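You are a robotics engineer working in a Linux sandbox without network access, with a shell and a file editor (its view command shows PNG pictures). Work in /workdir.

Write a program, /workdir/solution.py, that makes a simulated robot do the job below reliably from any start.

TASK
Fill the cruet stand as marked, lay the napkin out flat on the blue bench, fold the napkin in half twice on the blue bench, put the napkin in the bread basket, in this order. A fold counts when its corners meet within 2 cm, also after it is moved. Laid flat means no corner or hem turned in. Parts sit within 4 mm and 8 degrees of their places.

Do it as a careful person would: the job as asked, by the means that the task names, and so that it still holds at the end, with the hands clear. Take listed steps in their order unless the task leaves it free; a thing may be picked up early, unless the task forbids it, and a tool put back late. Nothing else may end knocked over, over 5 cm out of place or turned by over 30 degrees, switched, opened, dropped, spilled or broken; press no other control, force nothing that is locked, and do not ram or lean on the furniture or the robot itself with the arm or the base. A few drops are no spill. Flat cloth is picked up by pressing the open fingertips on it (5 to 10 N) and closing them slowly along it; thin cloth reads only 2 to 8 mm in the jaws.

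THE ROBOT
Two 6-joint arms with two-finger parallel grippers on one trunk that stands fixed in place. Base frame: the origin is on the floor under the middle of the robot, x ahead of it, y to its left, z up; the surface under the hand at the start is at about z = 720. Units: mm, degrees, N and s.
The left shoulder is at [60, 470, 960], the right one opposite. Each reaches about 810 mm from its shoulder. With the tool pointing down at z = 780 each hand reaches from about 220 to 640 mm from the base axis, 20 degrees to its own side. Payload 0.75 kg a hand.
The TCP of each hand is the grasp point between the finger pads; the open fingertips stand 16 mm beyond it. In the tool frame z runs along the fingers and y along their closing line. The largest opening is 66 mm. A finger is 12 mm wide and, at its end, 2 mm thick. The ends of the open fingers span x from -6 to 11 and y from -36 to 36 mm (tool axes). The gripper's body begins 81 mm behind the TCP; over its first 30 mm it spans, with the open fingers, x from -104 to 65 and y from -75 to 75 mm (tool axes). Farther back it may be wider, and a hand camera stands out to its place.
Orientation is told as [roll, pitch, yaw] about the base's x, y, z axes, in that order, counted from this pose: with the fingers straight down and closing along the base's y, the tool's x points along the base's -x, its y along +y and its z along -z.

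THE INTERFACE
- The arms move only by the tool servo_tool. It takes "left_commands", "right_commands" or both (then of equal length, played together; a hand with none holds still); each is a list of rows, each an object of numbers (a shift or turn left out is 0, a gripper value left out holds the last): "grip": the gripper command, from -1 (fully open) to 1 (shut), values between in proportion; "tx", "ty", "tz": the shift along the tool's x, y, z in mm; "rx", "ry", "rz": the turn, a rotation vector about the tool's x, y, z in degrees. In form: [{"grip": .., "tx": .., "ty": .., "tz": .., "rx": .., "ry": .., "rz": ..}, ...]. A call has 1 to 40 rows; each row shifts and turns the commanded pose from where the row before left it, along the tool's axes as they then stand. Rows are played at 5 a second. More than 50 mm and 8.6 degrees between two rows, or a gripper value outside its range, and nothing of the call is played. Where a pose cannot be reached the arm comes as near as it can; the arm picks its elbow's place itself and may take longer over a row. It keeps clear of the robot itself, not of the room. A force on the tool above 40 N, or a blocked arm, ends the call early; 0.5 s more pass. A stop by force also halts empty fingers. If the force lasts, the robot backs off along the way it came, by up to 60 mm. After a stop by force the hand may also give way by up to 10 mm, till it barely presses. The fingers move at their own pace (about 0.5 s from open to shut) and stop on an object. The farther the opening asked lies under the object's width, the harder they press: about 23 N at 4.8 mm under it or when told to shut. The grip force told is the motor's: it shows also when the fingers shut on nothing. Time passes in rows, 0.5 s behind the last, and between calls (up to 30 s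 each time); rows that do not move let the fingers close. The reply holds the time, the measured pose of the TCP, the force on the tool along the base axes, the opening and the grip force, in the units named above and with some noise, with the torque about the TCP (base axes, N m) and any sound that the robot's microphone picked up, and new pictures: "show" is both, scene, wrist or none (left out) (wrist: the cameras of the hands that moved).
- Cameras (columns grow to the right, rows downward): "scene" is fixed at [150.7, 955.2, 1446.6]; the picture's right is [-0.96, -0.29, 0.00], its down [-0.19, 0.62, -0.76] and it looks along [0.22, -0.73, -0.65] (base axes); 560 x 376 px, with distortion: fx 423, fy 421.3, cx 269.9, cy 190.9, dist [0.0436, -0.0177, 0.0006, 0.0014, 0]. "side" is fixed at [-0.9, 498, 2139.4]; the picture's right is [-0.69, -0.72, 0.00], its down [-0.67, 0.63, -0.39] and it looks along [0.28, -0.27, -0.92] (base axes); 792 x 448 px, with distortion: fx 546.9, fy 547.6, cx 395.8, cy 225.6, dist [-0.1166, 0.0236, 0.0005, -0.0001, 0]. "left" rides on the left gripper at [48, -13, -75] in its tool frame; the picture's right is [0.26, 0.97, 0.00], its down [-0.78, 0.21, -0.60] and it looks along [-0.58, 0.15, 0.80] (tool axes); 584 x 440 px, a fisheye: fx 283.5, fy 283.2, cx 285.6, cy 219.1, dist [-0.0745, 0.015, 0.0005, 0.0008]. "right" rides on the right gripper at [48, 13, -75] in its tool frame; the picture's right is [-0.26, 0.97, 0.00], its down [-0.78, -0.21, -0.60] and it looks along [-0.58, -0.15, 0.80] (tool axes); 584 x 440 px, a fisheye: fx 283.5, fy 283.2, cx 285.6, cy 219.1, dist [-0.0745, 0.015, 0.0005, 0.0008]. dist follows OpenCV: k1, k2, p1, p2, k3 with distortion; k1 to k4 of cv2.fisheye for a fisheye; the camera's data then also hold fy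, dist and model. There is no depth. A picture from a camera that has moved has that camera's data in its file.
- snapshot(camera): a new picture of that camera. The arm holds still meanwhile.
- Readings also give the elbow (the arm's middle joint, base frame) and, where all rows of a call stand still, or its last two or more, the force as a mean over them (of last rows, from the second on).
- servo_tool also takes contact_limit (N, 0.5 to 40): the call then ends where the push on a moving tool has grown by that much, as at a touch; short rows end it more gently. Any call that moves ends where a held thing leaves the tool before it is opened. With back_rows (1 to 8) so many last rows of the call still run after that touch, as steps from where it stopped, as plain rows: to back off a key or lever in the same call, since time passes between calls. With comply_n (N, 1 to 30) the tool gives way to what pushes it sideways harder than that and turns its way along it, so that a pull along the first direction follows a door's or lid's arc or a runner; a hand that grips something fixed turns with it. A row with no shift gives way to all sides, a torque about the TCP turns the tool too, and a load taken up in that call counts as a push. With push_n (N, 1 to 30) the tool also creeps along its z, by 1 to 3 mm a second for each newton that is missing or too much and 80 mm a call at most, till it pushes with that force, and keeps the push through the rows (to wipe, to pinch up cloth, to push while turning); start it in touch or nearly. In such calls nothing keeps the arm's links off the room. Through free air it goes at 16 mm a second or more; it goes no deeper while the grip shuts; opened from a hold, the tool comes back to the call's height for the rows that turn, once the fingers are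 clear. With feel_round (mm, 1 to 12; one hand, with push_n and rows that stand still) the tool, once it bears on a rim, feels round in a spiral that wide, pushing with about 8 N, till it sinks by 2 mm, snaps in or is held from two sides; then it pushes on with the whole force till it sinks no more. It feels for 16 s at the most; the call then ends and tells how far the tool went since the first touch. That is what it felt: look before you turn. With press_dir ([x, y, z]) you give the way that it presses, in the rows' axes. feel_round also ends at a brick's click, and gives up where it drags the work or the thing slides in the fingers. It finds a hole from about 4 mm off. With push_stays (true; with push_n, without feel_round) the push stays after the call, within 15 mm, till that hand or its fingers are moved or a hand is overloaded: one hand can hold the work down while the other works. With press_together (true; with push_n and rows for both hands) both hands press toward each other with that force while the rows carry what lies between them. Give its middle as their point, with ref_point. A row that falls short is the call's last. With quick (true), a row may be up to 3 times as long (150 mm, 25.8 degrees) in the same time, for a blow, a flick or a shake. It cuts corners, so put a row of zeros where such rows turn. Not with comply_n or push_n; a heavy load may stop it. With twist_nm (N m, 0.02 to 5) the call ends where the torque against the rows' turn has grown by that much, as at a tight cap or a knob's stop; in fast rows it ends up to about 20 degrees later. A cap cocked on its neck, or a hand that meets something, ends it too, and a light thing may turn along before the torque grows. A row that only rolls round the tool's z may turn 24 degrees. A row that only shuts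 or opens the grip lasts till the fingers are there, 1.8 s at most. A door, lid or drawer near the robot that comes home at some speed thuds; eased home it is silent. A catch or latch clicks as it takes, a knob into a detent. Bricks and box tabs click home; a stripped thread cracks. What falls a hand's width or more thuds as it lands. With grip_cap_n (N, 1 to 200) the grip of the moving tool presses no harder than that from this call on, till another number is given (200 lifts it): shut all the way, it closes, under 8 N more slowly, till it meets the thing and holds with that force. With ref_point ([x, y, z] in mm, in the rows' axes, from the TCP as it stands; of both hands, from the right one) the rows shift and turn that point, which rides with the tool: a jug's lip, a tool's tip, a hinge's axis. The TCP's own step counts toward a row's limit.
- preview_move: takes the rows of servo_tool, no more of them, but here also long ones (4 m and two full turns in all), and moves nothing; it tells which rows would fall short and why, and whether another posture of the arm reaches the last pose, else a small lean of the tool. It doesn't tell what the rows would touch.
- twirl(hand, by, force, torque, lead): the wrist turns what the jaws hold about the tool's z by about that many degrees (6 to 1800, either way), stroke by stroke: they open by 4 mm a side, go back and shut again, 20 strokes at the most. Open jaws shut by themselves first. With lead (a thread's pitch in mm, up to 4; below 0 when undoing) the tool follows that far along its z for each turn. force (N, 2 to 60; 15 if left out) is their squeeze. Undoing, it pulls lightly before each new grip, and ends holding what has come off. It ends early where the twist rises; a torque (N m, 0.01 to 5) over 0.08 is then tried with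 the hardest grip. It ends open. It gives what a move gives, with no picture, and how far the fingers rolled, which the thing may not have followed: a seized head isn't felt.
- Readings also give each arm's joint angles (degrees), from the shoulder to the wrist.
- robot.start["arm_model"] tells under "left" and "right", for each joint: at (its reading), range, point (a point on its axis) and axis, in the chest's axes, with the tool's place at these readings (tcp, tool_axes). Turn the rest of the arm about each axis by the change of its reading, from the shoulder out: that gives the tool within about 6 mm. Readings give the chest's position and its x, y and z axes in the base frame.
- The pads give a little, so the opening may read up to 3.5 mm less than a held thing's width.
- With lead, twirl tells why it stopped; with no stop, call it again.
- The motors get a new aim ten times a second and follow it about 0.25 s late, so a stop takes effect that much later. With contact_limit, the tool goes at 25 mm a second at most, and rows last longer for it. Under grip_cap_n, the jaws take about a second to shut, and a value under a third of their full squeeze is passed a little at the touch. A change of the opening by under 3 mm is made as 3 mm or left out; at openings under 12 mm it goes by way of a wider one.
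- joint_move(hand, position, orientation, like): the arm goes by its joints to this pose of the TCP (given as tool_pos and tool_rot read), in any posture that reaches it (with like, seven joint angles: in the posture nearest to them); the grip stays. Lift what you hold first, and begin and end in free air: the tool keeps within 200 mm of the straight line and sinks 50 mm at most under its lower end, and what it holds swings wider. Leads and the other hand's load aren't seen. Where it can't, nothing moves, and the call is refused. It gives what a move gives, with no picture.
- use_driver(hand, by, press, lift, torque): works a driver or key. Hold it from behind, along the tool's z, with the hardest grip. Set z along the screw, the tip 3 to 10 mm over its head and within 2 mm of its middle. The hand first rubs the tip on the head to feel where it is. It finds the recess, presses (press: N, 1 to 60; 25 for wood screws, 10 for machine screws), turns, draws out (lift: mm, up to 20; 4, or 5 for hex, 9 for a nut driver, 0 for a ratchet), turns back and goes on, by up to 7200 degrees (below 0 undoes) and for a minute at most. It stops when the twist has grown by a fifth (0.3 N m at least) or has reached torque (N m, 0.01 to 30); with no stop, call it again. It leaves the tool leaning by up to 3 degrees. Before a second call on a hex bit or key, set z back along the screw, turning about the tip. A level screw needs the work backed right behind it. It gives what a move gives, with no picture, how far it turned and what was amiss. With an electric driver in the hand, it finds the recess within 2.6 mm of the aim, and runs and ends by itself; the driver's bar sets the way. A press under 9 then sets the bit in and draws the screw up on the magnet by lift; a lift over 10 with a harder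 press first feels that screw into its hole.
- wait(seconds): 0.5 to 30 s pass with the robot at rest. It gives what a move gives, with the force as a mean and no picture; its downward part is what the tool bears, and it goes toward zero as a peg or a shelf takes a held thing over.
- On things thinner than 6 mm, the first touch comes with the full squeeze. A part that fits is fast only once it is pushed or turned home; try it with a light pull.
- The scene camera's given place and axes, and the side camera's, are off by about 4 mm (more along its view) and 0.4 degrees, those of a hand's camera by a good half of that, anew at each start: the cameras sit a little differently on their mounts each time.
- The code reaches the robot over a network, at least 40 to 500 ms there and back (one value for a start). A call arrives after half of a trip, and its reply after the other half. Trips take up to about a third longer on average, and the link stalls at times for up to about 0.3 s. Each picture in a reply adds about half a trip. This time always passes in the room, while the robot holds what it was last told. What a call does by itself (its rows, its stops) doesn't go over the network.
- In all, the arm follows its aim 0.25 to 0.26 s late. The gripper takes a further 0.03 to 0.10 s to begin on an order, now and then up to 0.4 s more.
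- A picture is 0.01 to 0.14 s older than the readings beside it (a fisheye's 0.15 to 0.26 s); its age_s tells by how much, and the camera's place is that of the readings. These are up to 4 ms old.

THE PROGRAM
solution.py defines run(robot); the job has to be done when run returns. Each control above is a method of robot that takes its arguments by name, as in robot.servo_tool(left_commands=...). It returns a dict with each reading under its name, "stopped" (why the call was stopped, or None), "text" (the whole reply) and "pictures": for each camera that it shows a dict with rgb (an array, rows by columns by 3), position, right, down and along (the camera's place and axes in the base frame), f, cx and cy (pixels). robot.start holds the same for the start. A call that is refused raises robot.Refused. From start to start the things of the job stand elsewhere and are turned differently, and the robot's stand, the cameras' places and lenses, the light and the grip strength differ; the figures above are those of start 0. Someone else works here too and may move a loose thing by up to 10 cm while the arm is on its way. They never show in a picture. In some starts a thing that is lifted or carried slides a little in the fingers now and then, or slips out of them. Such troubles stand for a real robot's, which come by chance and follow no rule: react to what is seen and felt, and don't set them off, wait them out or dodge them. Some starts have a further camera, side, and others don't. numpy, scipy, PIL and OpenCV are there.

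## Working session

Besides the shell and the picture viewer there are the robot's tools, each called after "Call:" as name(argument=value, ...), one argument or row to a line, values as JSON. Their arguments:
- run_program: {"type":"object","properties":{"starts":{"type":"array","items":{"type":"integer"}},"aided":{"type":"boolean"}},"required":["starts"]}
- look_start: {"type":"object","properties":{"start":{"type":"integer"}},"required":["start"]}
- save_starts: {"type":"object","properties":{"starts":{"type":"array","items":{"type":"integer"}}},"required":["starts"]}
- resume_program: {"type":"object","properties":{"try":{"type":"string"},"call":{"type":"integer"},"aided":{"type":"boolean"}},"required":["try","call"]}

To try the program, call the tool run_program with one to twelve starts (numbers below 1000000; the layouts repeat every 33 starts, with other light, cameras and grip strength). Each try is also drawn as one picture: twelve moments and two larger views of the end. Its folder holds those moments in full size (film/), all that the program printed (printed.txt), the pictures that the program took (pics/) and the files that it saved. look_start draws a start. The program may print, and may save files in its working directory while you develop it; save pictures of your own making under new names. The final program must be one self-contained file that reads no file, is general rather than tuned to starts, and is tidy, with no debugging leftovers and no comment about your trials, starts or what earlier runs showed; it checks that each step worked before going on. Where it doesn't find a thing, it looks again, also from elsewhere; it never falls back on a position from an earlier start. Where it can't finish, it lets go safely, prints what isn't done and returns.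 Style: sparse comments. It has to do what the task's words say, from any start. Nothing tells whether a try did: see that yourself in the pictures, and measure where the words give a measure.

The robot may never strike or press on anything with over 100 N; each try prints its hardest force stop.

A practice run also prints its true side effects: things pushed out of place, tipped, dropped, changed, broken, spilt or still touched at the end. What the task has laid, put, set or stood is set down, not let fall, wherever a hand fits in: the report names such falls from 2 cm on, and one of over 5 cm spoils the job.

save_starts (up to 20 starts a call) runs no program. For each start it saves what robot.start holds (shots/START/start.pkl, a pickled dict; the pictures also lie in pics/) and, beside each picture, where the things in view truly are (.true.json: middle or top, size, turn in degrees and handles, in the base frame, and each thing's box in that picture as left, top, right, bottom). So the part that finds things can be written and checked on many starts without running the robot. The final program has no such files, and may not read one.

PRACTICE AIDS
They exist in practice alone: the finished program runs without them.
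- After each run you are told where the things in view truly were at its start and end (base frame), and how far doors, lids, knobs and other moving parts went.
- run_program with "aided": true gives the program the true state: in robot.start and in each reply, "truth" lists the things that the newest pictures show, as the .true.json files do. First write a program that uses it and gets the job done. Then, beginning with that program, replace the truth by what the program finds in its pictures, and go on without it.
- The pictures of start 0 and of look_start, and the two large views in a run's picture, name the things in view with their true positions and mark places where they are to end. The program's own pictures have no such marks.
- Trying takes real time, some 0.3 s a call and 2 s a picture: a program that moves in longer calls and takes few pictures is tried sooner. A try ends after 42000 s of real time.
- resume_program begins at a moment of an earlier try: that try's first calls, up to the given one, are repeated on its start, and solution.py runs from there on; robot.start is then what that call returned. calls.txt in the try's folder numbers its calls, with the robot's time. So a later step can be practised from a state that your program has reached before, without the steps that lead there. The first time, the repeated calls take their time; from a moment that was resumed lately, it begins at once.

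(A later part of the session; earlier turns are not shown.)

```bash
cd /workdir/dev; cat parts/60_napkin.py; cat devkit.py; cat x_w.py; cat x_q.py; cat log.sh build.sh; nproc
```

```text
# ---------------------------------------------------------------- seeing the napkin

SIDE = 330.0
BLUNT = 29.0  # a tip that is wider than this is turned in
CHECK = 29.3  # the period of the checks; the napkin's midlines are borders between stripes


def hues(rgb):
    """Redness against green, and warmth against blue."""
    r, g, b = np.moveaxis(rgb, -1, 0) + 4
    return (r - g) / (r + g), (r - b) / (r + b), (g - b) / (g + b)


def spread_out(values, known, sigma):
    """Fills a raster from its known cells."""
    known = known.astype(np.float32)
    blur = lambda image: cv2.GaussianBlur(image, (0, 0), sigma)
    return (blur(values * known) + 1e-3 * np.median(values[known > 0])) / (blur(known) + 1e-3)


def cloth_in(view, grid, room, z):
    """For each cell: whether this picture shows cloth there, and whether it shows the cell at all."""
    points = at_height(grid.points, z)
    pixels = view.project(points)
    rgb = sample(smooth(view, 0.5), pixels)
    hidden = room.hidden(view, 4)
    paint_hull(hidden, view, on_stand(room.stand, box_surface((-85, 85), (-70, 70), (-26, 0), 200)))
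    shown = (sample(hidden, pixels, 1) == 0) & (room.before_ledge(points) > 6) & (points[..., 0] > room.front + 3)
    red, warm, yellow = hues(rgb)
    checks = shown & (red > 0.24) & (yellow < 0.4 * red) & (rgb[..., 0] > 45)
    checks = cv2.morphologyEx(checks.astype(np.uint8), cv2.MORPH_OPEN, disc(2 / grid.step))
    if checks.sum() * grid.step ** 2 < 200:
        return np.zeros(grid.shape, bool), shown, red
    distance = ndimage.distance_transform_edt(checks == 0) * grid.step
    near = shown & (distance < 18) & (warm > -0.08)
    whites = near & (red < np.percentile(red[near], 25))
    white, tint = np.median(warm[whites]), np.median(yellow[whites])
    bench = spread_out(warm, shown & (distance > 30) & (warm < white - 0.03), 12 / grid.step)
    cloth = shown & (distance < 45) & (warm > (white + bench) / 2) & (yellow < tint + 0.06 + 0.3 * np.maximum(red, 0))
    return cloth, shown, red


class Corner:
    """A tip of the outline; trueness tells how well it and its checks match a flat corner of the napkin."""

    def __init__(self, napkin, index):
        outline = napkin.outline
        self.tip = outline[index]
        near = napkin.inner[norm(napkin.inner - self.tip) < 55]
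        self.inward = heading(near.mean(0) - self.tip)
        self.opening = len(near) * 9 / (np.pi * 55 ** 2) * 360
        fits = [self.match(napkin, self.inward + turned) for turned in range(-16, 17, 4)]
        self.trueness, point, inward = max(fits, key=lambda fit: fit[0])
        if self.trueness > 0.55:
            self.tip, self.inward = point, inward

    def match(self, napkin, inward):
        axes = np.array([toward(inward - 45), toward(inward + 45)])
        steps = np.arange(-27, 80, 2.0)
        points = self.tip + np.stack(np.meshgrid(steps, steps, indexing="ij"), -1) @ axes
        cloth, red = (napkin.grid.read(image, points) for image in (napkin.mask.astype(np.float32), napkin.red))
        u, v = np.meshgrid(*[np.arange(-15, 64, 2.0)] * 2, indexing="ij")
        inside = ((u > 0) & (v > 0)).astype(np.float32)
        total = lambda image, weight: cv2.matchTemplate(image, weight.astype(np.float32), cv2.TM_CCORR)
        wrong = (inside.sum() - total(cloth, inside) + total(cloth, 1 - inside)) / inside.sum()
        spread = np.sqrt(np.maximum(total(red ** 2, inside) - total(red, inside) ** 2 / inside.sum(), 1e-3))
        checks = sum(np.abs(total(red, unit((inside * np.sin(2 * np.pi * (w - SIDE / 2) / CHECK)).ravel()).reshape(u.shape)))
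                     for w in (u, v)) / spread / np.sqrt(2)
        score = checks - 2 * wrong
        cell = np.array(np.unravel_index(np.argmax(score), score.shape))
        return score.max(), self.tip + (2 * cell - 12) @ axes, inward


class Napkin:
    """The napkin's outline on the bench, from pictures taken at different places."""

    def __init__(self, views, room, z=BENCH_Z + 3):
        self.grid = grid = Grid((150, -560), (780, 480), 1.0)
        self.views = views  # dev
        masks, shown, reds = map(np.array, zip(*(cloth_in(view, grid, room, z) for view in views)))
        self.sights = list(zip(reds, shown))
        mask = (masks.any(0) & (masks | ~shown).all(0)).astype(np.uint8)
        mask = cv2.morphologyEx(cv2.morphologyEx(mask, cv2.MORPH_CLOSE, disc(2)), cv2.MORPH_OPEN, disc(2))
        contours = cv2.findContours(mask, cv2.RETR_EXTERNAL, cv2.CHAIN_APPROX_NONE)[0]
        self.area = max(map(cv2.contourArea, contours), default=0)
        if self.area:
            contour = max(contours, key=cv2.contourArea)
            self.mask = cv2.drawContours(np.zeros_like(mask), [contour], 0, 1, -1)
            self.outline = grid.point(contour[:, 0, ::-1])
            self.inner = grid.points[::3, ::3][self.mask[::3, ::3] > 0]
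            self.middle = self.inner.mean(0)
            nearness = shown / np.array([norm(at_height(grid.points, z) - view.position) ** 6 for view in views])
            self.red = ((reds * nearness).sum(0) / (nearness.sum(0) + 1e-30)).astype(np.float32)

    def corners(self):
        kernel = disc(28).astype(np.float32)
        filled = self.grid.read(cv2.filter2D(self.mask.astype(np.float32), -1, kernel / kernel.sum()), self.outline)
        tips = (filled < 0.42) & (filled <= ndimage.minimum_filter1d(filled, 61, mode="wrap"))
        return [Corner(self, index) for index in np.flatnonzero(tips & ~np.roll(tips, 1))]

    def frame(self):
        """The corners of the four straight lines that bound the outline best, counterclockwise."""
        box = cv2.boxPoints(cv2.minAreaRect(self.outline.astype(np.float32))).astype(float)
        box = box[np.argsort([heading(point - self.middle) for point in box])]
        for _ in range(3):
            lines = []
            for a, b in zip(box, np.roll(box, -1, 0)):
                along, across = (self.outline - a) @ unit(b - a), (self.outline - a) @ toward(heading(b - a) + 90)
                near = (np.abs(along - norm(b - a) / 2) < norm(b - a) / 2 - 15) & (np.abs(across) < 30)
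                if near.sum() < 20:
                    return box
                *way, x, y = cv2.fitLine(self.outline[near].astype(np.float32), cv2.DIST_L2, 0, 0.01, 0.01).ravel()
                lines.append([way[1], -way[0], way[0] * y - way[1] * x])
            meets = np.cross(np.roll(lines, 1, 0), lines)
            box = meets[:, :2] / meets[:, 2:]
        return box

    @property
    def upright(self):
        """The frame's corners: far left, near left, near right, far right."""
        return np.roll(self.frame, -np.argmax(self.frame @ [1, 1]), 0)

    @property
    def sides(self):
        return norm(np.roll(self.frame, -1, 0) - self.frame)

    def stripe_way(self, about):
        """The direction of the stripes that run near a given one."""
        core = cv2.erode(self.mask, disc(10))[::3, ::3] > 0
        angles = heading(about) + np.arange(-7, 7.1, 0.2)
        strength = np.zeros(len(angles))
        for red, shown in self.sights:
            used = core & shown[::3, ::3]
            points, values = self.grid.points[::3, ::3][used], red[::3, ::3][used]
            bands = (points @ toward(heading(about) + 90) // (2 * CHECK)).astype(int)
            waves = np.exp(2j * np.pi / CHECK * points @ toward(angles + 90))
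            for band in np.unique(bands):
                strength += np.abs((values[bands == band] - values.mean()) @ waves[bands == band])
        return toward(angles[np.argmax(strength)])

    def shear(self):
        """By how many degrees the weave is out of square; positive where the frame's first corner is acute."""
        a, b, c, d = self.frame
        return np.degrees(np.arcsin(self.stripe_way(b - a + c - d) @ self.stripe_way(d - a + c - b)))

    def tips(self):
        """For each corner of the frame: the outline's farthest point, the way into the cloth, and how blunt it is."""
        tips = []
        for corner, before, after in zip(self.frame, np.roll(self.frame, 1, 0), np.roll(self.frame, -1, 0)):
            inward = unit(unit(before - corner) + unit(after - corner))
            depth = self.outline @ inward
            front = self.outline[depth < depth.min() + 5]
            across = front @ toward(heading(inward) + 90)
            middle = (front[np.argmin(across)] + front[np.argmax(across)]) / 2
            tips.append((middle + (depth.min() - middle @ inward) * inward, inward, np.ptp(across)))
        return tips

    @property
    def tip_gaps(self):
        return norm(self.outline[:, None] - self.frame).min(0)

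    @property
    def dents(self):
        """How far the outline strays inside and outside its frame."""
        depths = [cv2.pointPolygonTest(self.frame.astype(np.float32), tuple(map(float, point)), True) for point in self.outline[::3]]
        return max(depths), -min(depths)

    def tucks(self, least, most):
        """The tips of a nearly open napkin that are so blunt."""
        return [tip for tip in self.tips if least <= tip[2] < most] if self.area > 0.65 * SIDE ** 2 else []

    def is_open(self):
        """Whether all four tips show, though there may be rucks."""
        return (self.area > 0.88 * SIDE ** 2 and self.sides.min() > SIDE - 45 and not self.tucks(BLUNT, 999)
                and max(self.dents) < 20)

    def is_flat(self):
        return (self.is_open() and self.area > 0.975 * SIDE ** 2 and self.sides.min() > SIDE - 15
                and self.tip_gaps.max() < 15 and max(self.dents) < 14 and abs(self.shear) < 2)

    def end_widths(self):
        """How wide a strip that runs away from the robot is near its two ends."""
        _, _, near, far = self.upright
        along, across = (self.inner - near) @ unit(far - near), (self.outline - near) @ toward(heading(far - near) + 90)
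        places = (self.outline - near) @ unit(far - near)
        return np.array([np.ptp(across[np.abs(places - end) < 40]) for end in (along.min(), along.max())])

    def is_strip(self):
        """Whether it lies folded once, lengthwise away from the robot, with no layer standing out."""
        left, _, right, _ = norm(np.roll(self.upright, -1, 0) - self.upright)
        return (self.area > 0.46 * SIDE ** 2 and min(left, right) > SIDE - 14 and right - left < 13
                and self.end_widths().max() < 175 and self.tip_gaps.max() < 14 and max(self.dents) < 12)

    def is_square(self):
        return (self.area > 0.225 * SIDE ** 2 and self.sides.max() < 181 and self.tip_gaps.max() < 18
                and max(self.dents) < 14)

    def stripes(self, point, way):
        """The stripes that cross a line through a point, as a wave's amplitude and phase there."""
        along, across = np.arange(-58, 58.1, 2.0), np.arange(-12, 18, 2.0)
        inward = toward(heading(way) + 90)
        inward *= np.sign(inward @ (self.middle - point))
        profile = self.grid.read(self.red, point + along[:, None, None] * way + across[:, None] * inward).mean(1)
        return np.sum((profile - profile.mean()) * np.hanning(len(along)) * np.exp(2j * np.pi * along / CHECK))

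    def midline(self, inset, most):
        """Points on the line that halves the napkin, inside its left and its right edge, told by the checks."""
        first = np.argmax(self.frame[:, 1] + np.roll(self.frame[:, 1], -1))
        a, b, c, d = np.roll(self.frame, -first, 0)
        ends, ways = np.array([a + b, c + d]) / 2, unit(np.array([b - a, c - d]))
        points = ends + inset * unit(ends[::-1] - ends)
        waves = np.array([self.stripes(point, way) for point, way in zip(points, ways)])
        shifts = np.angle(waves * -1j * np.sign(waves.sum().imag)) / (2 * np.pi) * CHECK
        print("midline", shifts, np.abs(waves))
        return points + np.clip(shifts, -most, most)[:, None] * ways
import pickle, numpy as np, cv2, copy
import sol
from sol import *
np.set_printoptions(suppress=True,linewidth=200,precision=1)
def T(r): return {t['name']+('_top' if 'top' in t else ''):t for t in r.get('truth',[])}
def save(name,obj): pickle.dump(obj,open(name,'wb'))
def png(name,im): cv2.imwrite(name,np.ascontiguousarray(im[...,::-1]) if im.ndim==3 else im)
def inside(P,stand,Tr):
    t=Tr['cruet stand']; P=np.array(P,float)
    return (P-[*t['centre'][:2],0])@about_z(stand[2]-t['yaw']).T+[*stand[:2],0]
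LOG=[]
def WHY(g): return ' / '.join(l for l in g.reply['text'].split('\n') if not l.startswith(('left_','right_','time_s','chest')))[:260]
def watch(g,limit=8):
    play=g.play
    def p(paths,grips=None,pressing=False,**k):
        st=play(paths,grips,pressing,**k)
        for a,path in paths.items():
            e=a.pose()-path[-1]; LOG.append((a.name,len(path),st,pressing or bool(k),e))
            if st: print('STOP',a.name,g.reply['time_s'],st[:90],a.force,e[:3])
            if not st and not k and not pressing and (norm(e[:3])>limit or norm(e[3:])>5): print('OFF',a.name,g.reply['time_s'],path[-1],e,round(a.posture(path[-1])[1]),WHY(g))
        return st
    g.play=p
def strip(g):
    g.robot=None; g.__dict__.pop('play',None); g.__dict__.pop('look',None); g.reply=None
def keep(g,S,name='state.pkl',**more):
    """state for resume_program"""
    d=dict(g.__dict__); 
    for k in ('robot','play','look','reply'): d.pop(k,None)
    sg=S.calibration.sightings
    for s,_ in sg: s.view.rgb=s.view.rgb[:1,:1]
    save(name,dict(rig=d,cal=S.calibration,**more))
def back(robot,path,cls=None):
    d=pickle.load(open(path if '/' in path[:1] else '/workdir/runs/%s/state.pkl'%path,'rb'))
    g=Rig.__new__(Rig); g.__dict__.update(d['rig']); g.robot=robot
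    S=(cls or Survey)(g); S.calibration=d['cal']; g.wait(0.5); watch(g)
    for a in g.arms:
        if not hasattr(a,'command'): a.assume(a.__dict__.pop('drag'))
    return g,S,d
def tru(g):
    """all truth via a fixed camera"""
    out={}
    for c in g.fixed: out.update(T(g.robot.snapshot(camera=c)))
    return out
class Nap:
    def __init__(s,g,S,T0): s.g,s.S,s.T0=g,S,T0
    def __call__(s,tag=None):
        t=T(s.g.robot.snapshot(camera='side' if 'side' in s.g.fixed else 'scene')).get('napkin') or tru(s.g).get('napkin')
        if not t: print(tag,'not in view'); return None
        oc=inside(t['own_corners'],s.S.calibration.stand,s.T0); s.t=t
        if tag: print(tag,oc.round().astype(int).tolist(),t['lies_open'],t['top_z'],{k:v for k,v in t.items() if k not in('box','centre','corners','lies_open','name','own_corners','top_z')} or '')
        return oc
def setup(robot,path):
    g,S,d=back(robot,path); T0=d['T0']; C=S.calibration
    room=Room(C); b=inside(T0['bread basket']['centre'],C.stand,T0); room.basket=np.r_[b[:2],C.stand[2]-T0['cruet stand']['yaw']]; room.ledge=b[0]+85+262
    return g,S,T0,room,Nap(g,S,T0)
def orth(v,grid,z=722):
    px=v.project(at_height(grid.points,z)); return sample(v.rgb,px), sample(blind(v),px,1)==0
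def topview(views,oc=None,low=(190,-130),high=(700,330),step=1.0,z=722):
< truncated lines 280-295 >
...iews[view]],oc,low,high)
    f=lambda p:np.round(np.array([high[1]-1-p[1],high[0]-1-p[0]])).astype(np.int32)
    if plain: return im
    if N.area: cv2.polylines(im,[np.array([f(p) for p in N.outline])],True,(0,0,0),1)
    if N.area:
        for c in N.corners:
            cv2.line(im,tuple(map(int,f(c.tip))),tuple(map(int,f(c.tip+38*toward(c.inward)))),(255,0,255),2)
            cv2.putText(im,'%d/%d'%(100*c.trueness,c.opening),tuple(map(int,f(c.tip-22*toward(c.inward))+[-22,4])),0,.45,(255,255,255),1)
    for p in marks: cv2.drawMarker(im,tuple(map(int,f(p))),(255,0,255),cv2.MARKER_CROSS,12,2)
    return im
def offline(run):
    import glob
    d=pickle.load(open(glob.glob('/workdir/runs/%s*/state.pkl'%run)[0],'rb')); C=d['cal']; T0=d['T0']
    room=Room(C); b=inside(T0['bread basket']['centre'],C.stand,T0); room.basket=np.r_[b[:2],C.stand[2]-T0['cruet stand']['yaw']]; room.ledge=b[0]+85+262
    return room,pickle.load(open(glob.glob('/workdir/runs/%s*/log.pkl'%run)[0],'rb'))
def dry(run):
    import glob
    d=pickle.load(open(glob.glob('/workdir/runs/%s*/state.pkl'%run)[0],'rb')); g=Rig.__new__(Rig); g.__dict__.update(d['rig'])
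    S=Survey(g); S.calibration=C=d['cal']; T0=d['T0']
    room=Room(C); b=inside(T0['bread basket']['centre'],C.stand,T0); room.basket=np.r_[b[:2],C.stand[2]-T0['cruet stand']['yaw']]; room.ledge=b[0]+85+262
    return g,S,room
class Shots:
    """numbered pictures + a log of views with the true corners"""
    def __init__(s,g,H,room,nap): s.g,s.H,s.room,s.nap,s.k,s.log=g,H,room,nap,0,[]; H.debug=s.debug; s.pics=()
    def put(s,im): png('top%02d.png'%s.k,im); s.k+=1
    def debug(s,tag):
        s.nap(tag)
        if tag in s.pics: s.put(s.g.look('scene').rgb)
    def __call__(s,target=None,tag='free'):
        V=s.H.look(np.array([400,s.H.middle] if target is None else target,float)); oc=s.nap(tag); N=Napkin(V,s.room)
        m=s.H.middle; s.put(draw(N,oc,(180,m-230),(660,m+230),view=int(m<0 or 1))); s.log.append(dict(views=V,oc=oc)); save('log.pkl',s.log); return N,oc
def gaps(oc): return {(i,j):(oc[i]-oc[j]).round().astype(int).tolist() for i in range(4) for j in range(i) if norm(oc[i]-oc[j])<80}
def shear(oc):
    a=(oc[0]-oc[1]+oc[3]-oc[2])[:2]; b=(oc[2]-oc[1]+oc[3]-oc[0])[:2]; return round(90-np.degrees(np.arccos(unit(a)@unit(b))),1),round(norm(a)/2),round(norm(b)/2)

class Pics:
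    def __init__(s,limit=60): s.k=0; s.limit=limit
    def put(s,im):
        if s.k<s.limit: png('top%02d.png'%s.k,im)
        s.k+=1
    def held(s,view,c,foot,axis):
        im=view.rgb.copy(); fr=Rotation.align_vectors([axis],[UP])[0].as_matrix()
        for z in (0,c.wall/2):
            for p in view.project((c.radius*circle(36)+z*UP)@fr.T+foot): cv2.circle(im,tuple(np.clip(p,-999,999).round().astype(int).tolist()),1,(255,0,255),-1)
        s.put(im[:380,60:524])
def seated(g):
    Tr={**T(g.robot.snapshot(camera='left')),**tru(g)}; t=Tr.get('cruet stand'); out=[]
    if not t: return 'stand not in view'
    for c in CRUETS:
        if c.name not in Tr: out.append('?'); continue
        e=Tr[c.name]; d=np.array(e['centre'])-on_stand(np.r_[t['centre'][:2],t['yaw']],c.well)
        out.append('%s %.0f z%.0f t%d'%(c.name[:3],norm(d[:2]),e['foot_top_z'][0],e['tilt']))
    return ' | '.join(out)
import contextlib,io
@contextlib.contextmanager
def quiet(name='out.txt'):
    with open(name,'a',buffering=1) as f, contextlib.redirect_stdout(f): yield

class HeldLog:
    def __init__(s,g,S,F): s.g,s.S,s.F,s.log=g,S,F,[]
    def __call__(s,tag,view):
        Tr=T(s.g.robot.snapshot(camera='left')); c=s.F.held
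        if 'cruet stand' in Tr: s.T0=Tr
        e=Tr.get(c.name); v=copy.copy(view); v.__dict__.pop('tones',None); v.arm=copy.copy(view.arm)
        p=inside(e['centre'],s.ref[0],s.ref[1]) if e else None
        if e: print('  TRUE',tag,c.name,view.tool[1].T@(p-view.tool[0]),e['tilt'],e['foot_top_z'])
        s.log.append((tag,c.name,v,s.F.foot,e,p))

import glob,os
class Dev:
    """builds the job's objects, fresh or from the checkpoint that matches robot.start"""
    def __init__(s,robot,old=None):
        s.J=J=Job(robot); s.g=g=J.rig; watch(g); s.S=J.survey; s.room=s.S.room; s.M,s.F,s.H,s.K=J.mover,J.filler,J.hands,J.folder; s.K.debug=s.scooping; s.limit=99
        s.k=0; s.log=[]; s.label='start'; s.ref=None; s.F.debug=lambda *a:None; s.H.debug=s.debug; s.pics=(); s.aided='truth' in robot.start
        t=robot.start['time_s']
        if old:
            d=pickle.load(open('/workdir/runs/%s/state.pkl'%old,'rb')); s.restore(dict(arms=d['rig']['arms'],cal=d['cal'],room=d['room'],ref=(d['room'].stand,d['T0']),shifts=(np.zeros(2),np.zeros(2)),label='filled'))
        elif t>1:
            for f in sorted(glob.glob('/workdir/runs/*/ck_%.1f_*.pkl'%t)):
                d=pickle.load(open(f,'rb'))
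                if np.abs(d['arms'][0].joints-g.left.joints).max()+np.abs(d['arms'][1].joints-g.right.joints).max()<0.5: s.restore(d); break
            else: raise SystemExit('no checkpoint')
    def restore(s,d):
        C=s.S.calibration; C.places=d['cal'].places; C.sightings=d['cal'].sightings
        for a,b in zip(s.g.arms,d['arms']): a.__dict__.update(b.__dict__)
        for sg,_ in C.sightings: sg.view.arm=getattr(s.g,sg.view.arm.name)
        by={c.name:c for c in CRUETS}; r=d['room']
        s.room.ledge,s.room.basket,s.room.loose,s.room.seated=r.ledge,r.basket,{by[c.name]:f for c,f in r.loose.items()},[by[c.name] for c in r.seated]
        s.M.stand_shift,s.M.basket_shift=d['shifts']; s.ref=d['ref']; s.label=d['label']; s.g.wait(0.5)
    def ck(s,label):
        s.g.wait(0.5); s.label=label
        for sg,_ in s.S.calibration.sightings: sg.view.rgb=sg.view.rgb[:1,:1]; sg.view.__dict__.pop('tones',None)
        save('ck_%.1f_%s.pkl'%(s.g.reply['time_s'],label),dict(arms=s.g.arms,cal=s.S.calibration,room=s.room,ref=s.ref,shifts=(s.M.stand_shift,s.M.basket_shift),label=label))
    def mark(s):
        if s.aided: s.ref=(s.room.stand.copy(),tru(s.g))
    def true(s,reply=None):
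        if not s.aided: return None
        t=T(reply or {}).get('napkin')
        for c in s.g.fixed+['left','right']:
            t=t or T(s.g.robot.snapshot(camera=c)).get('napkin')
        s.t=t
        return inside(t['own_corners'],*s.ref) if t else None
    def say(s,tag,reply=None):
        oc=s.true(reply)
        if oc is not None: print('%4d'%s.g.reply['time_s'],tag,(oc-[0,0,720]).round().astype(int).tolist(),s.t['lies_open'],'top',int(s.t['top_z']-720),'shear %.1f %d %d'%shear(oc) if s.t['lies_open']>.8 else 'gaps %s'%[int(norm(oc[i]-oc[j])) for i in range(4) for j in range(i) if norm(oc[i]-oc[j])<100])
        return oc
    def put(s,im,tag=''):
        im=np.ascontiguousarray(im); cv2.putText(im,'%d %s'%(s.k,tag),(40,34),0,.8,(255,255,0),2); png('top%02d.png'%s.k,im); s.k+=1
    def debug(s,tag,N=None,marks=()):
        if N is not None:
            oc=s.say('pic%d %s'%(s.k,tag)); c=np.array([430,0]) if tag[0]=='l' else N.middle.round(); h=260 if tag[0]=='l' else 195 if tag=='fold1' else 130; s.put(cv2.resize(draw(N,oc,c-h,c+h,marks,view=-1,plain=tag[0]!='l'),(520,520)),tag)
            vs=[copy.copy(v) for v in N.views]
            for v in vs: v.__dict__.pop('tones',None); v.arm=copy.copy(v.arm)
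            save('look%02d.pkl'%(s.k-1),dict(views=vs,oc=oc,room=s.room,t=getattr(s,'t',None))); s.ck('%s.%d'%(tag,s.k-1))
            print("   seen %.3f" % (N.area / SIDE ** 2), N.sides.round(), "%.1f" % N.shear if N.area > 0.85 * SIDE ** 2 else "", N.tip_gaps.round(), np.round(N.dents), [int(t[2]) for t in N.tips], N.end_widths().round() if tag=='fold1' else '')
            s.limit-=1
            if s.limit<=0 and tag=='look': raise Unfinished('dev limit')
        elif tag in s.pics:
            s.say(tag); p=tip_of(s.g.right.pose()); p[2]=(p[2]+720)/2
            for c in s.cams:
                v=s.g.look(c); r=int(200*v.focal[0]/norm(p-v.position)); m=np.clip(v.project(p),r,np.array(v.rgb.shape[1::-1])-r).astype(int)
                s.put(cv2.resize(v.rgb[m[1]-r:m[1]+r,m[0]-r:m[0]+r],(520,520),interpolation=cv2.INTER_CUBIC),tag)
        elif tag in s.says: s.say(tag)
    says=(); zooms=False; cams=('scene',)
    def scooping(s,tag,scoops=()):
        for c in scoops if s.zooms else ():
            v=s.g.look(c.arm); w=copy.copy(v); w.arm=copy.copy(v.arm); k=copy.copy(c); k.arm=w.arm; save('scoop%02d.pkl'%s.k,(tag,w,k)); r=130 if tag=='tunnel' else 150; m=np.clip(v.project(c.point(45,0,5)),r,[584-r,440-r]).astype(int); v.rgb=(255*(v.rgb/255.)**0.6).astype(np.uint8)
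            s.put(cv2.resize(np.rot90(v.rgb[m[1]-r:m[1]+r,m[0]-r:m[0]+r],2 if tag=='tunnel' else -c.arm.side),(520,520),interpolation=cv2.INTER_CUBIC),tag)
        s.debug(tag)
def previews(g):
    """tells when the robot's own preview objects to a two-hand call"""
    robot=g.robot
    class R:
        def __getattr__(s,k): return getattr(robot,k)
        def servo_tool(s,**k):
            rows={n:v for n,v in k.items() if n.endswith('_commands')}
            if len(rows)==2:
                t=robot.preview_move(**rows)['text']
                if 'short' in t: print('PREVIEW',len(rows['left_commands']),t[:420].replace('\n',' '))
            t0=g.reply['time_s']; r=robot.servo_tool(**k); x=WHY_(r)
            if x: print('TEXT',r['time_s'],x)
            return r
    g.robot=R()
def WHY_(r): return ' / '.join(l for l in r['text'].split('\n') if not l.startswith(('left_','right_','time_s','chest','left joints allow','right joints allow','truth')))[:300]

def keepview(name,*views,**more):
    vs=[copy.copy(v) for v in views]
    for v in vs: v.__dict__.pop('tones',None); v.arm=copy.copy(v.arm)
    save(name,dict(views=vs,**more))
def whole(robot,limit=24,zooms=True,setup=None):
    import traceback
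    D=Dev(robot); g,S,M,F,H,K,J=D.g,D.S,D.M,D.F,D.H,D.K,D.J; D.zooms=zooms; D.limit=limit
    if setup: setup(D)
    with quiet():
        try:
            if D.label=='start':
                V=S.begin(); D.mark(); keepview('empty.pkl',*V[-5:-4],room=D.room); D.ck('begun')
                try: F.fill(V)
                finally:
                    if D.aided: print('SEATED',seated(g))
                D.ck('filled')
            if D.label=='begun': F.fill([]); print('SEATED',seated(g)); D.ck('filled')
            if D.label=='filled':
                keepview('full.pkl',S.find_stand(),room=D.room); J.clear_bench(); D.mark(); D.ck('room')
            if D.label.startswith('fold'):
                N=H.see(D.label[:5])
                if D.label.startswith('fold1') and K.fold_over(N): N=H.see('fold2')
                if N.is_square() and J.stow(N)[1]: print('DONE',g.reply['time_s']); return
            J.do_napkin(); print('DONE',g.reply['time_s'])
        except Exception: traceback.print_exc(file=sys.stdout)
        finally:
            if D.putback:
                try: J.finish(); print('FINISHED',g.reply['time_s'])
                except Exception: traceback.print_exc(file=sys.stdout)
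Dev.putback=True
import sys
def loadv(f,ref,width=66):
    """a picture of the run's pics folder as a View; ref = any View of that arm"""
    import json
    p=json.load(open(f[:-4]+'.json')); p['rgb']=np.ascontiguousarray(cv2.imread(f)[...,::-1]); v=View(p); a=copy.copy(ref.arm)
    p0,r0=ref.told_tool; R=v.told[1]@(r0.T@ref.told[1]).T; P=v.told[0]-R@r0.T@(ref.told[0]-p0)
    ang=tool_angles(R); e=a.errors; a.errors=e*0; q=a.posture(np.r_[P,ang])[0]; a.errors=e; a.joints=q; a.width=width
    return View(p,a)
from devkit import *
def watcher(D):
    g=D.g; L=g.left
    def shot(tag,p=None,r=170):
        D.say(tag); p=tip_of(g.right.pose()) if p is None else p; p=p.copy(); p[2]=(p[2]+720)/2
        v=g.look(L); k=min(int(r*v.focal[0]/norm(p-v.position)),219); m=np.clip(v.project(p),k,np.array(v.rgb.shape[1::-1])-k).astype(int)
        D.put(cv2.resize((255*(v.rgb[m[1]-k:m[1]+k,m[0]-k:m[0]+k][::-1,::-1]/255.)**.7).astype(np.uint8),(520,520),interpolation=cv2.INTER_CUBIC),tag)
    return shot
def go(robot,W=50,out=8,force=11,high=105):
    D=Dev(robot); g,S,H,K,J=D.g,D.S,D.H,D.K,D.J; arm=g.right; room=D.room
    N=H.see('fold2'); print(room.basket,N.upright)
    _,a,b,_=N.upright; inward=heading(a-b)-90; mid=b+48*unit(a-b)
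    opts=H.holds(arm,mid+(W/2-out)*toward(inward),inward,W,tilts=3)
    print([(round(c),round(h.yaw),h.pitch) for c,h in opts])
    hold=min((h for _,h in opts),key=lambda h:h.yaw-abs(h.pitch))
    S.go(g.left,aimed(g.left,np.array([480,420,930.]),np.array([450,-60,760.]),0),66)
    shot=watcher(D); way=toward(inward)
    pose=hold.pose(hold.point,2)
    pose=tipped(tip_of(pose),turn(1.5*np.cross(UP,np.r_[way,0]))@tool_axes(pose[3:]),hold.yaw)
    H.approach({arm:raised(pose,10)},W)
    g.settle([arm],1.5,3); goals=H.touch_down({arm:pose},force); D.say('down')
    print(tip_of(arm.pose()),arm.pose()[3:],pose[3:])
    H.work_jaws(goals,{arm:way},0); H.unload([arm]); print('width',arm.width,tip_of(arm.pose()),hold.shut); shot('shut',r=110)
    if arm.width>20: return
    s=tip_of(arm.pose())[:2]; bk=room.basket; ahead=toward(bk[2]-90)
    end=bk[:2]+60*ahead; spin=wrap(bk[2]+90-inward); first=bk[:2]-88*ahead
    P=lambda xy,h,f:[hold.carried(np.array(xy,float),h,f*spin)]
    c=bk[:2]+30*toward(bk[2]); rim=c-125*ahead; end=c+55*ahead
    route=[P(s+[5,0],45,0),P(s+[0,-8],80,.3),P(s+[-20,-35],100,.7),P([c[0]+5,s[1]-80],100,1),P([c[0],s[1]-130],100,1),P(rim-35*ahead,105,1),P(rim+25*ahead,105,1),P(rim+70*ahead,80,1),P(rim+110*ahead,50,1),P(rim+160*ahead,25,1),P(end,10,1)]
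    print('fits',[H.fits([hold],[r]) for r in route])
    for r0,r1,tag in ((0,6,'over'),(6,8,'rim'),(8,9,'half'),(9,10,'drop'),(10,11,'laid')):
        H.carry([hold],route[r0:r1],70)
        if tag=='over': shot('over0'); g.travel({g.left:[aimed(g.left,np.array([560,180,950.]),np.array([400,-280,760.]),0)]})
        print('width',arm.width,tip_of(arm.pose())); shot(tag,r=140)
    goals=H.touch_down({arm:hold.pose(end,6,spin)},4)
    H.work_jaws(goals,{arm:toward(inward+spin)},40); H.lift_off([arm]); shot('off')
    S.park(g.left); N=K.see_stowed(); print(N.is_square(),room.in_basket(N.outline))
from devkit import *
def go(robot,setup=None):
    D=Dev(robot); g,S,H,K,J=D.g,D.S,D.H,D.K,D.J; D.zooms=True; D.says=('laid','lifted','under','clamped','slid','tunnel','narrow')
    if setup: setup(D)
    N=H.see(D.label[:5])
    if D.label.startswith('fold1'):
        if not K.fold_over(N): H.see('fold1'); return
        N=H.see('fold2')
    print(J.stow(N)[1])
#!/bin/bash
# log.sh RUN [pattern] : compact cloth log
for d in /workdir/runs/$1*; do echo "== ${d##*/}"; grep -E "${2:-^ *[0-9]+ (pic|end)|seen|^lost|^square|^layers|^midline}" $d/out.txt | sed -e 's/np.float64//g; s/, /,/g; s/\. / /g; s/\.\]/]/g; s/  */ /g' | awk '/pic|end/{printf "\n%s", $0; next} {printf " |%s", $0}' | sed -e 's/ look \[\[[^ ]*\]\]//; s/ shear//' | cut -c1-230 | tail -${3:-99}; echo; done
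#!/bin/sh
cd /workdir/dev; cat parts/*.py > sol.py; python3 -m py_compile sol.py
2
```

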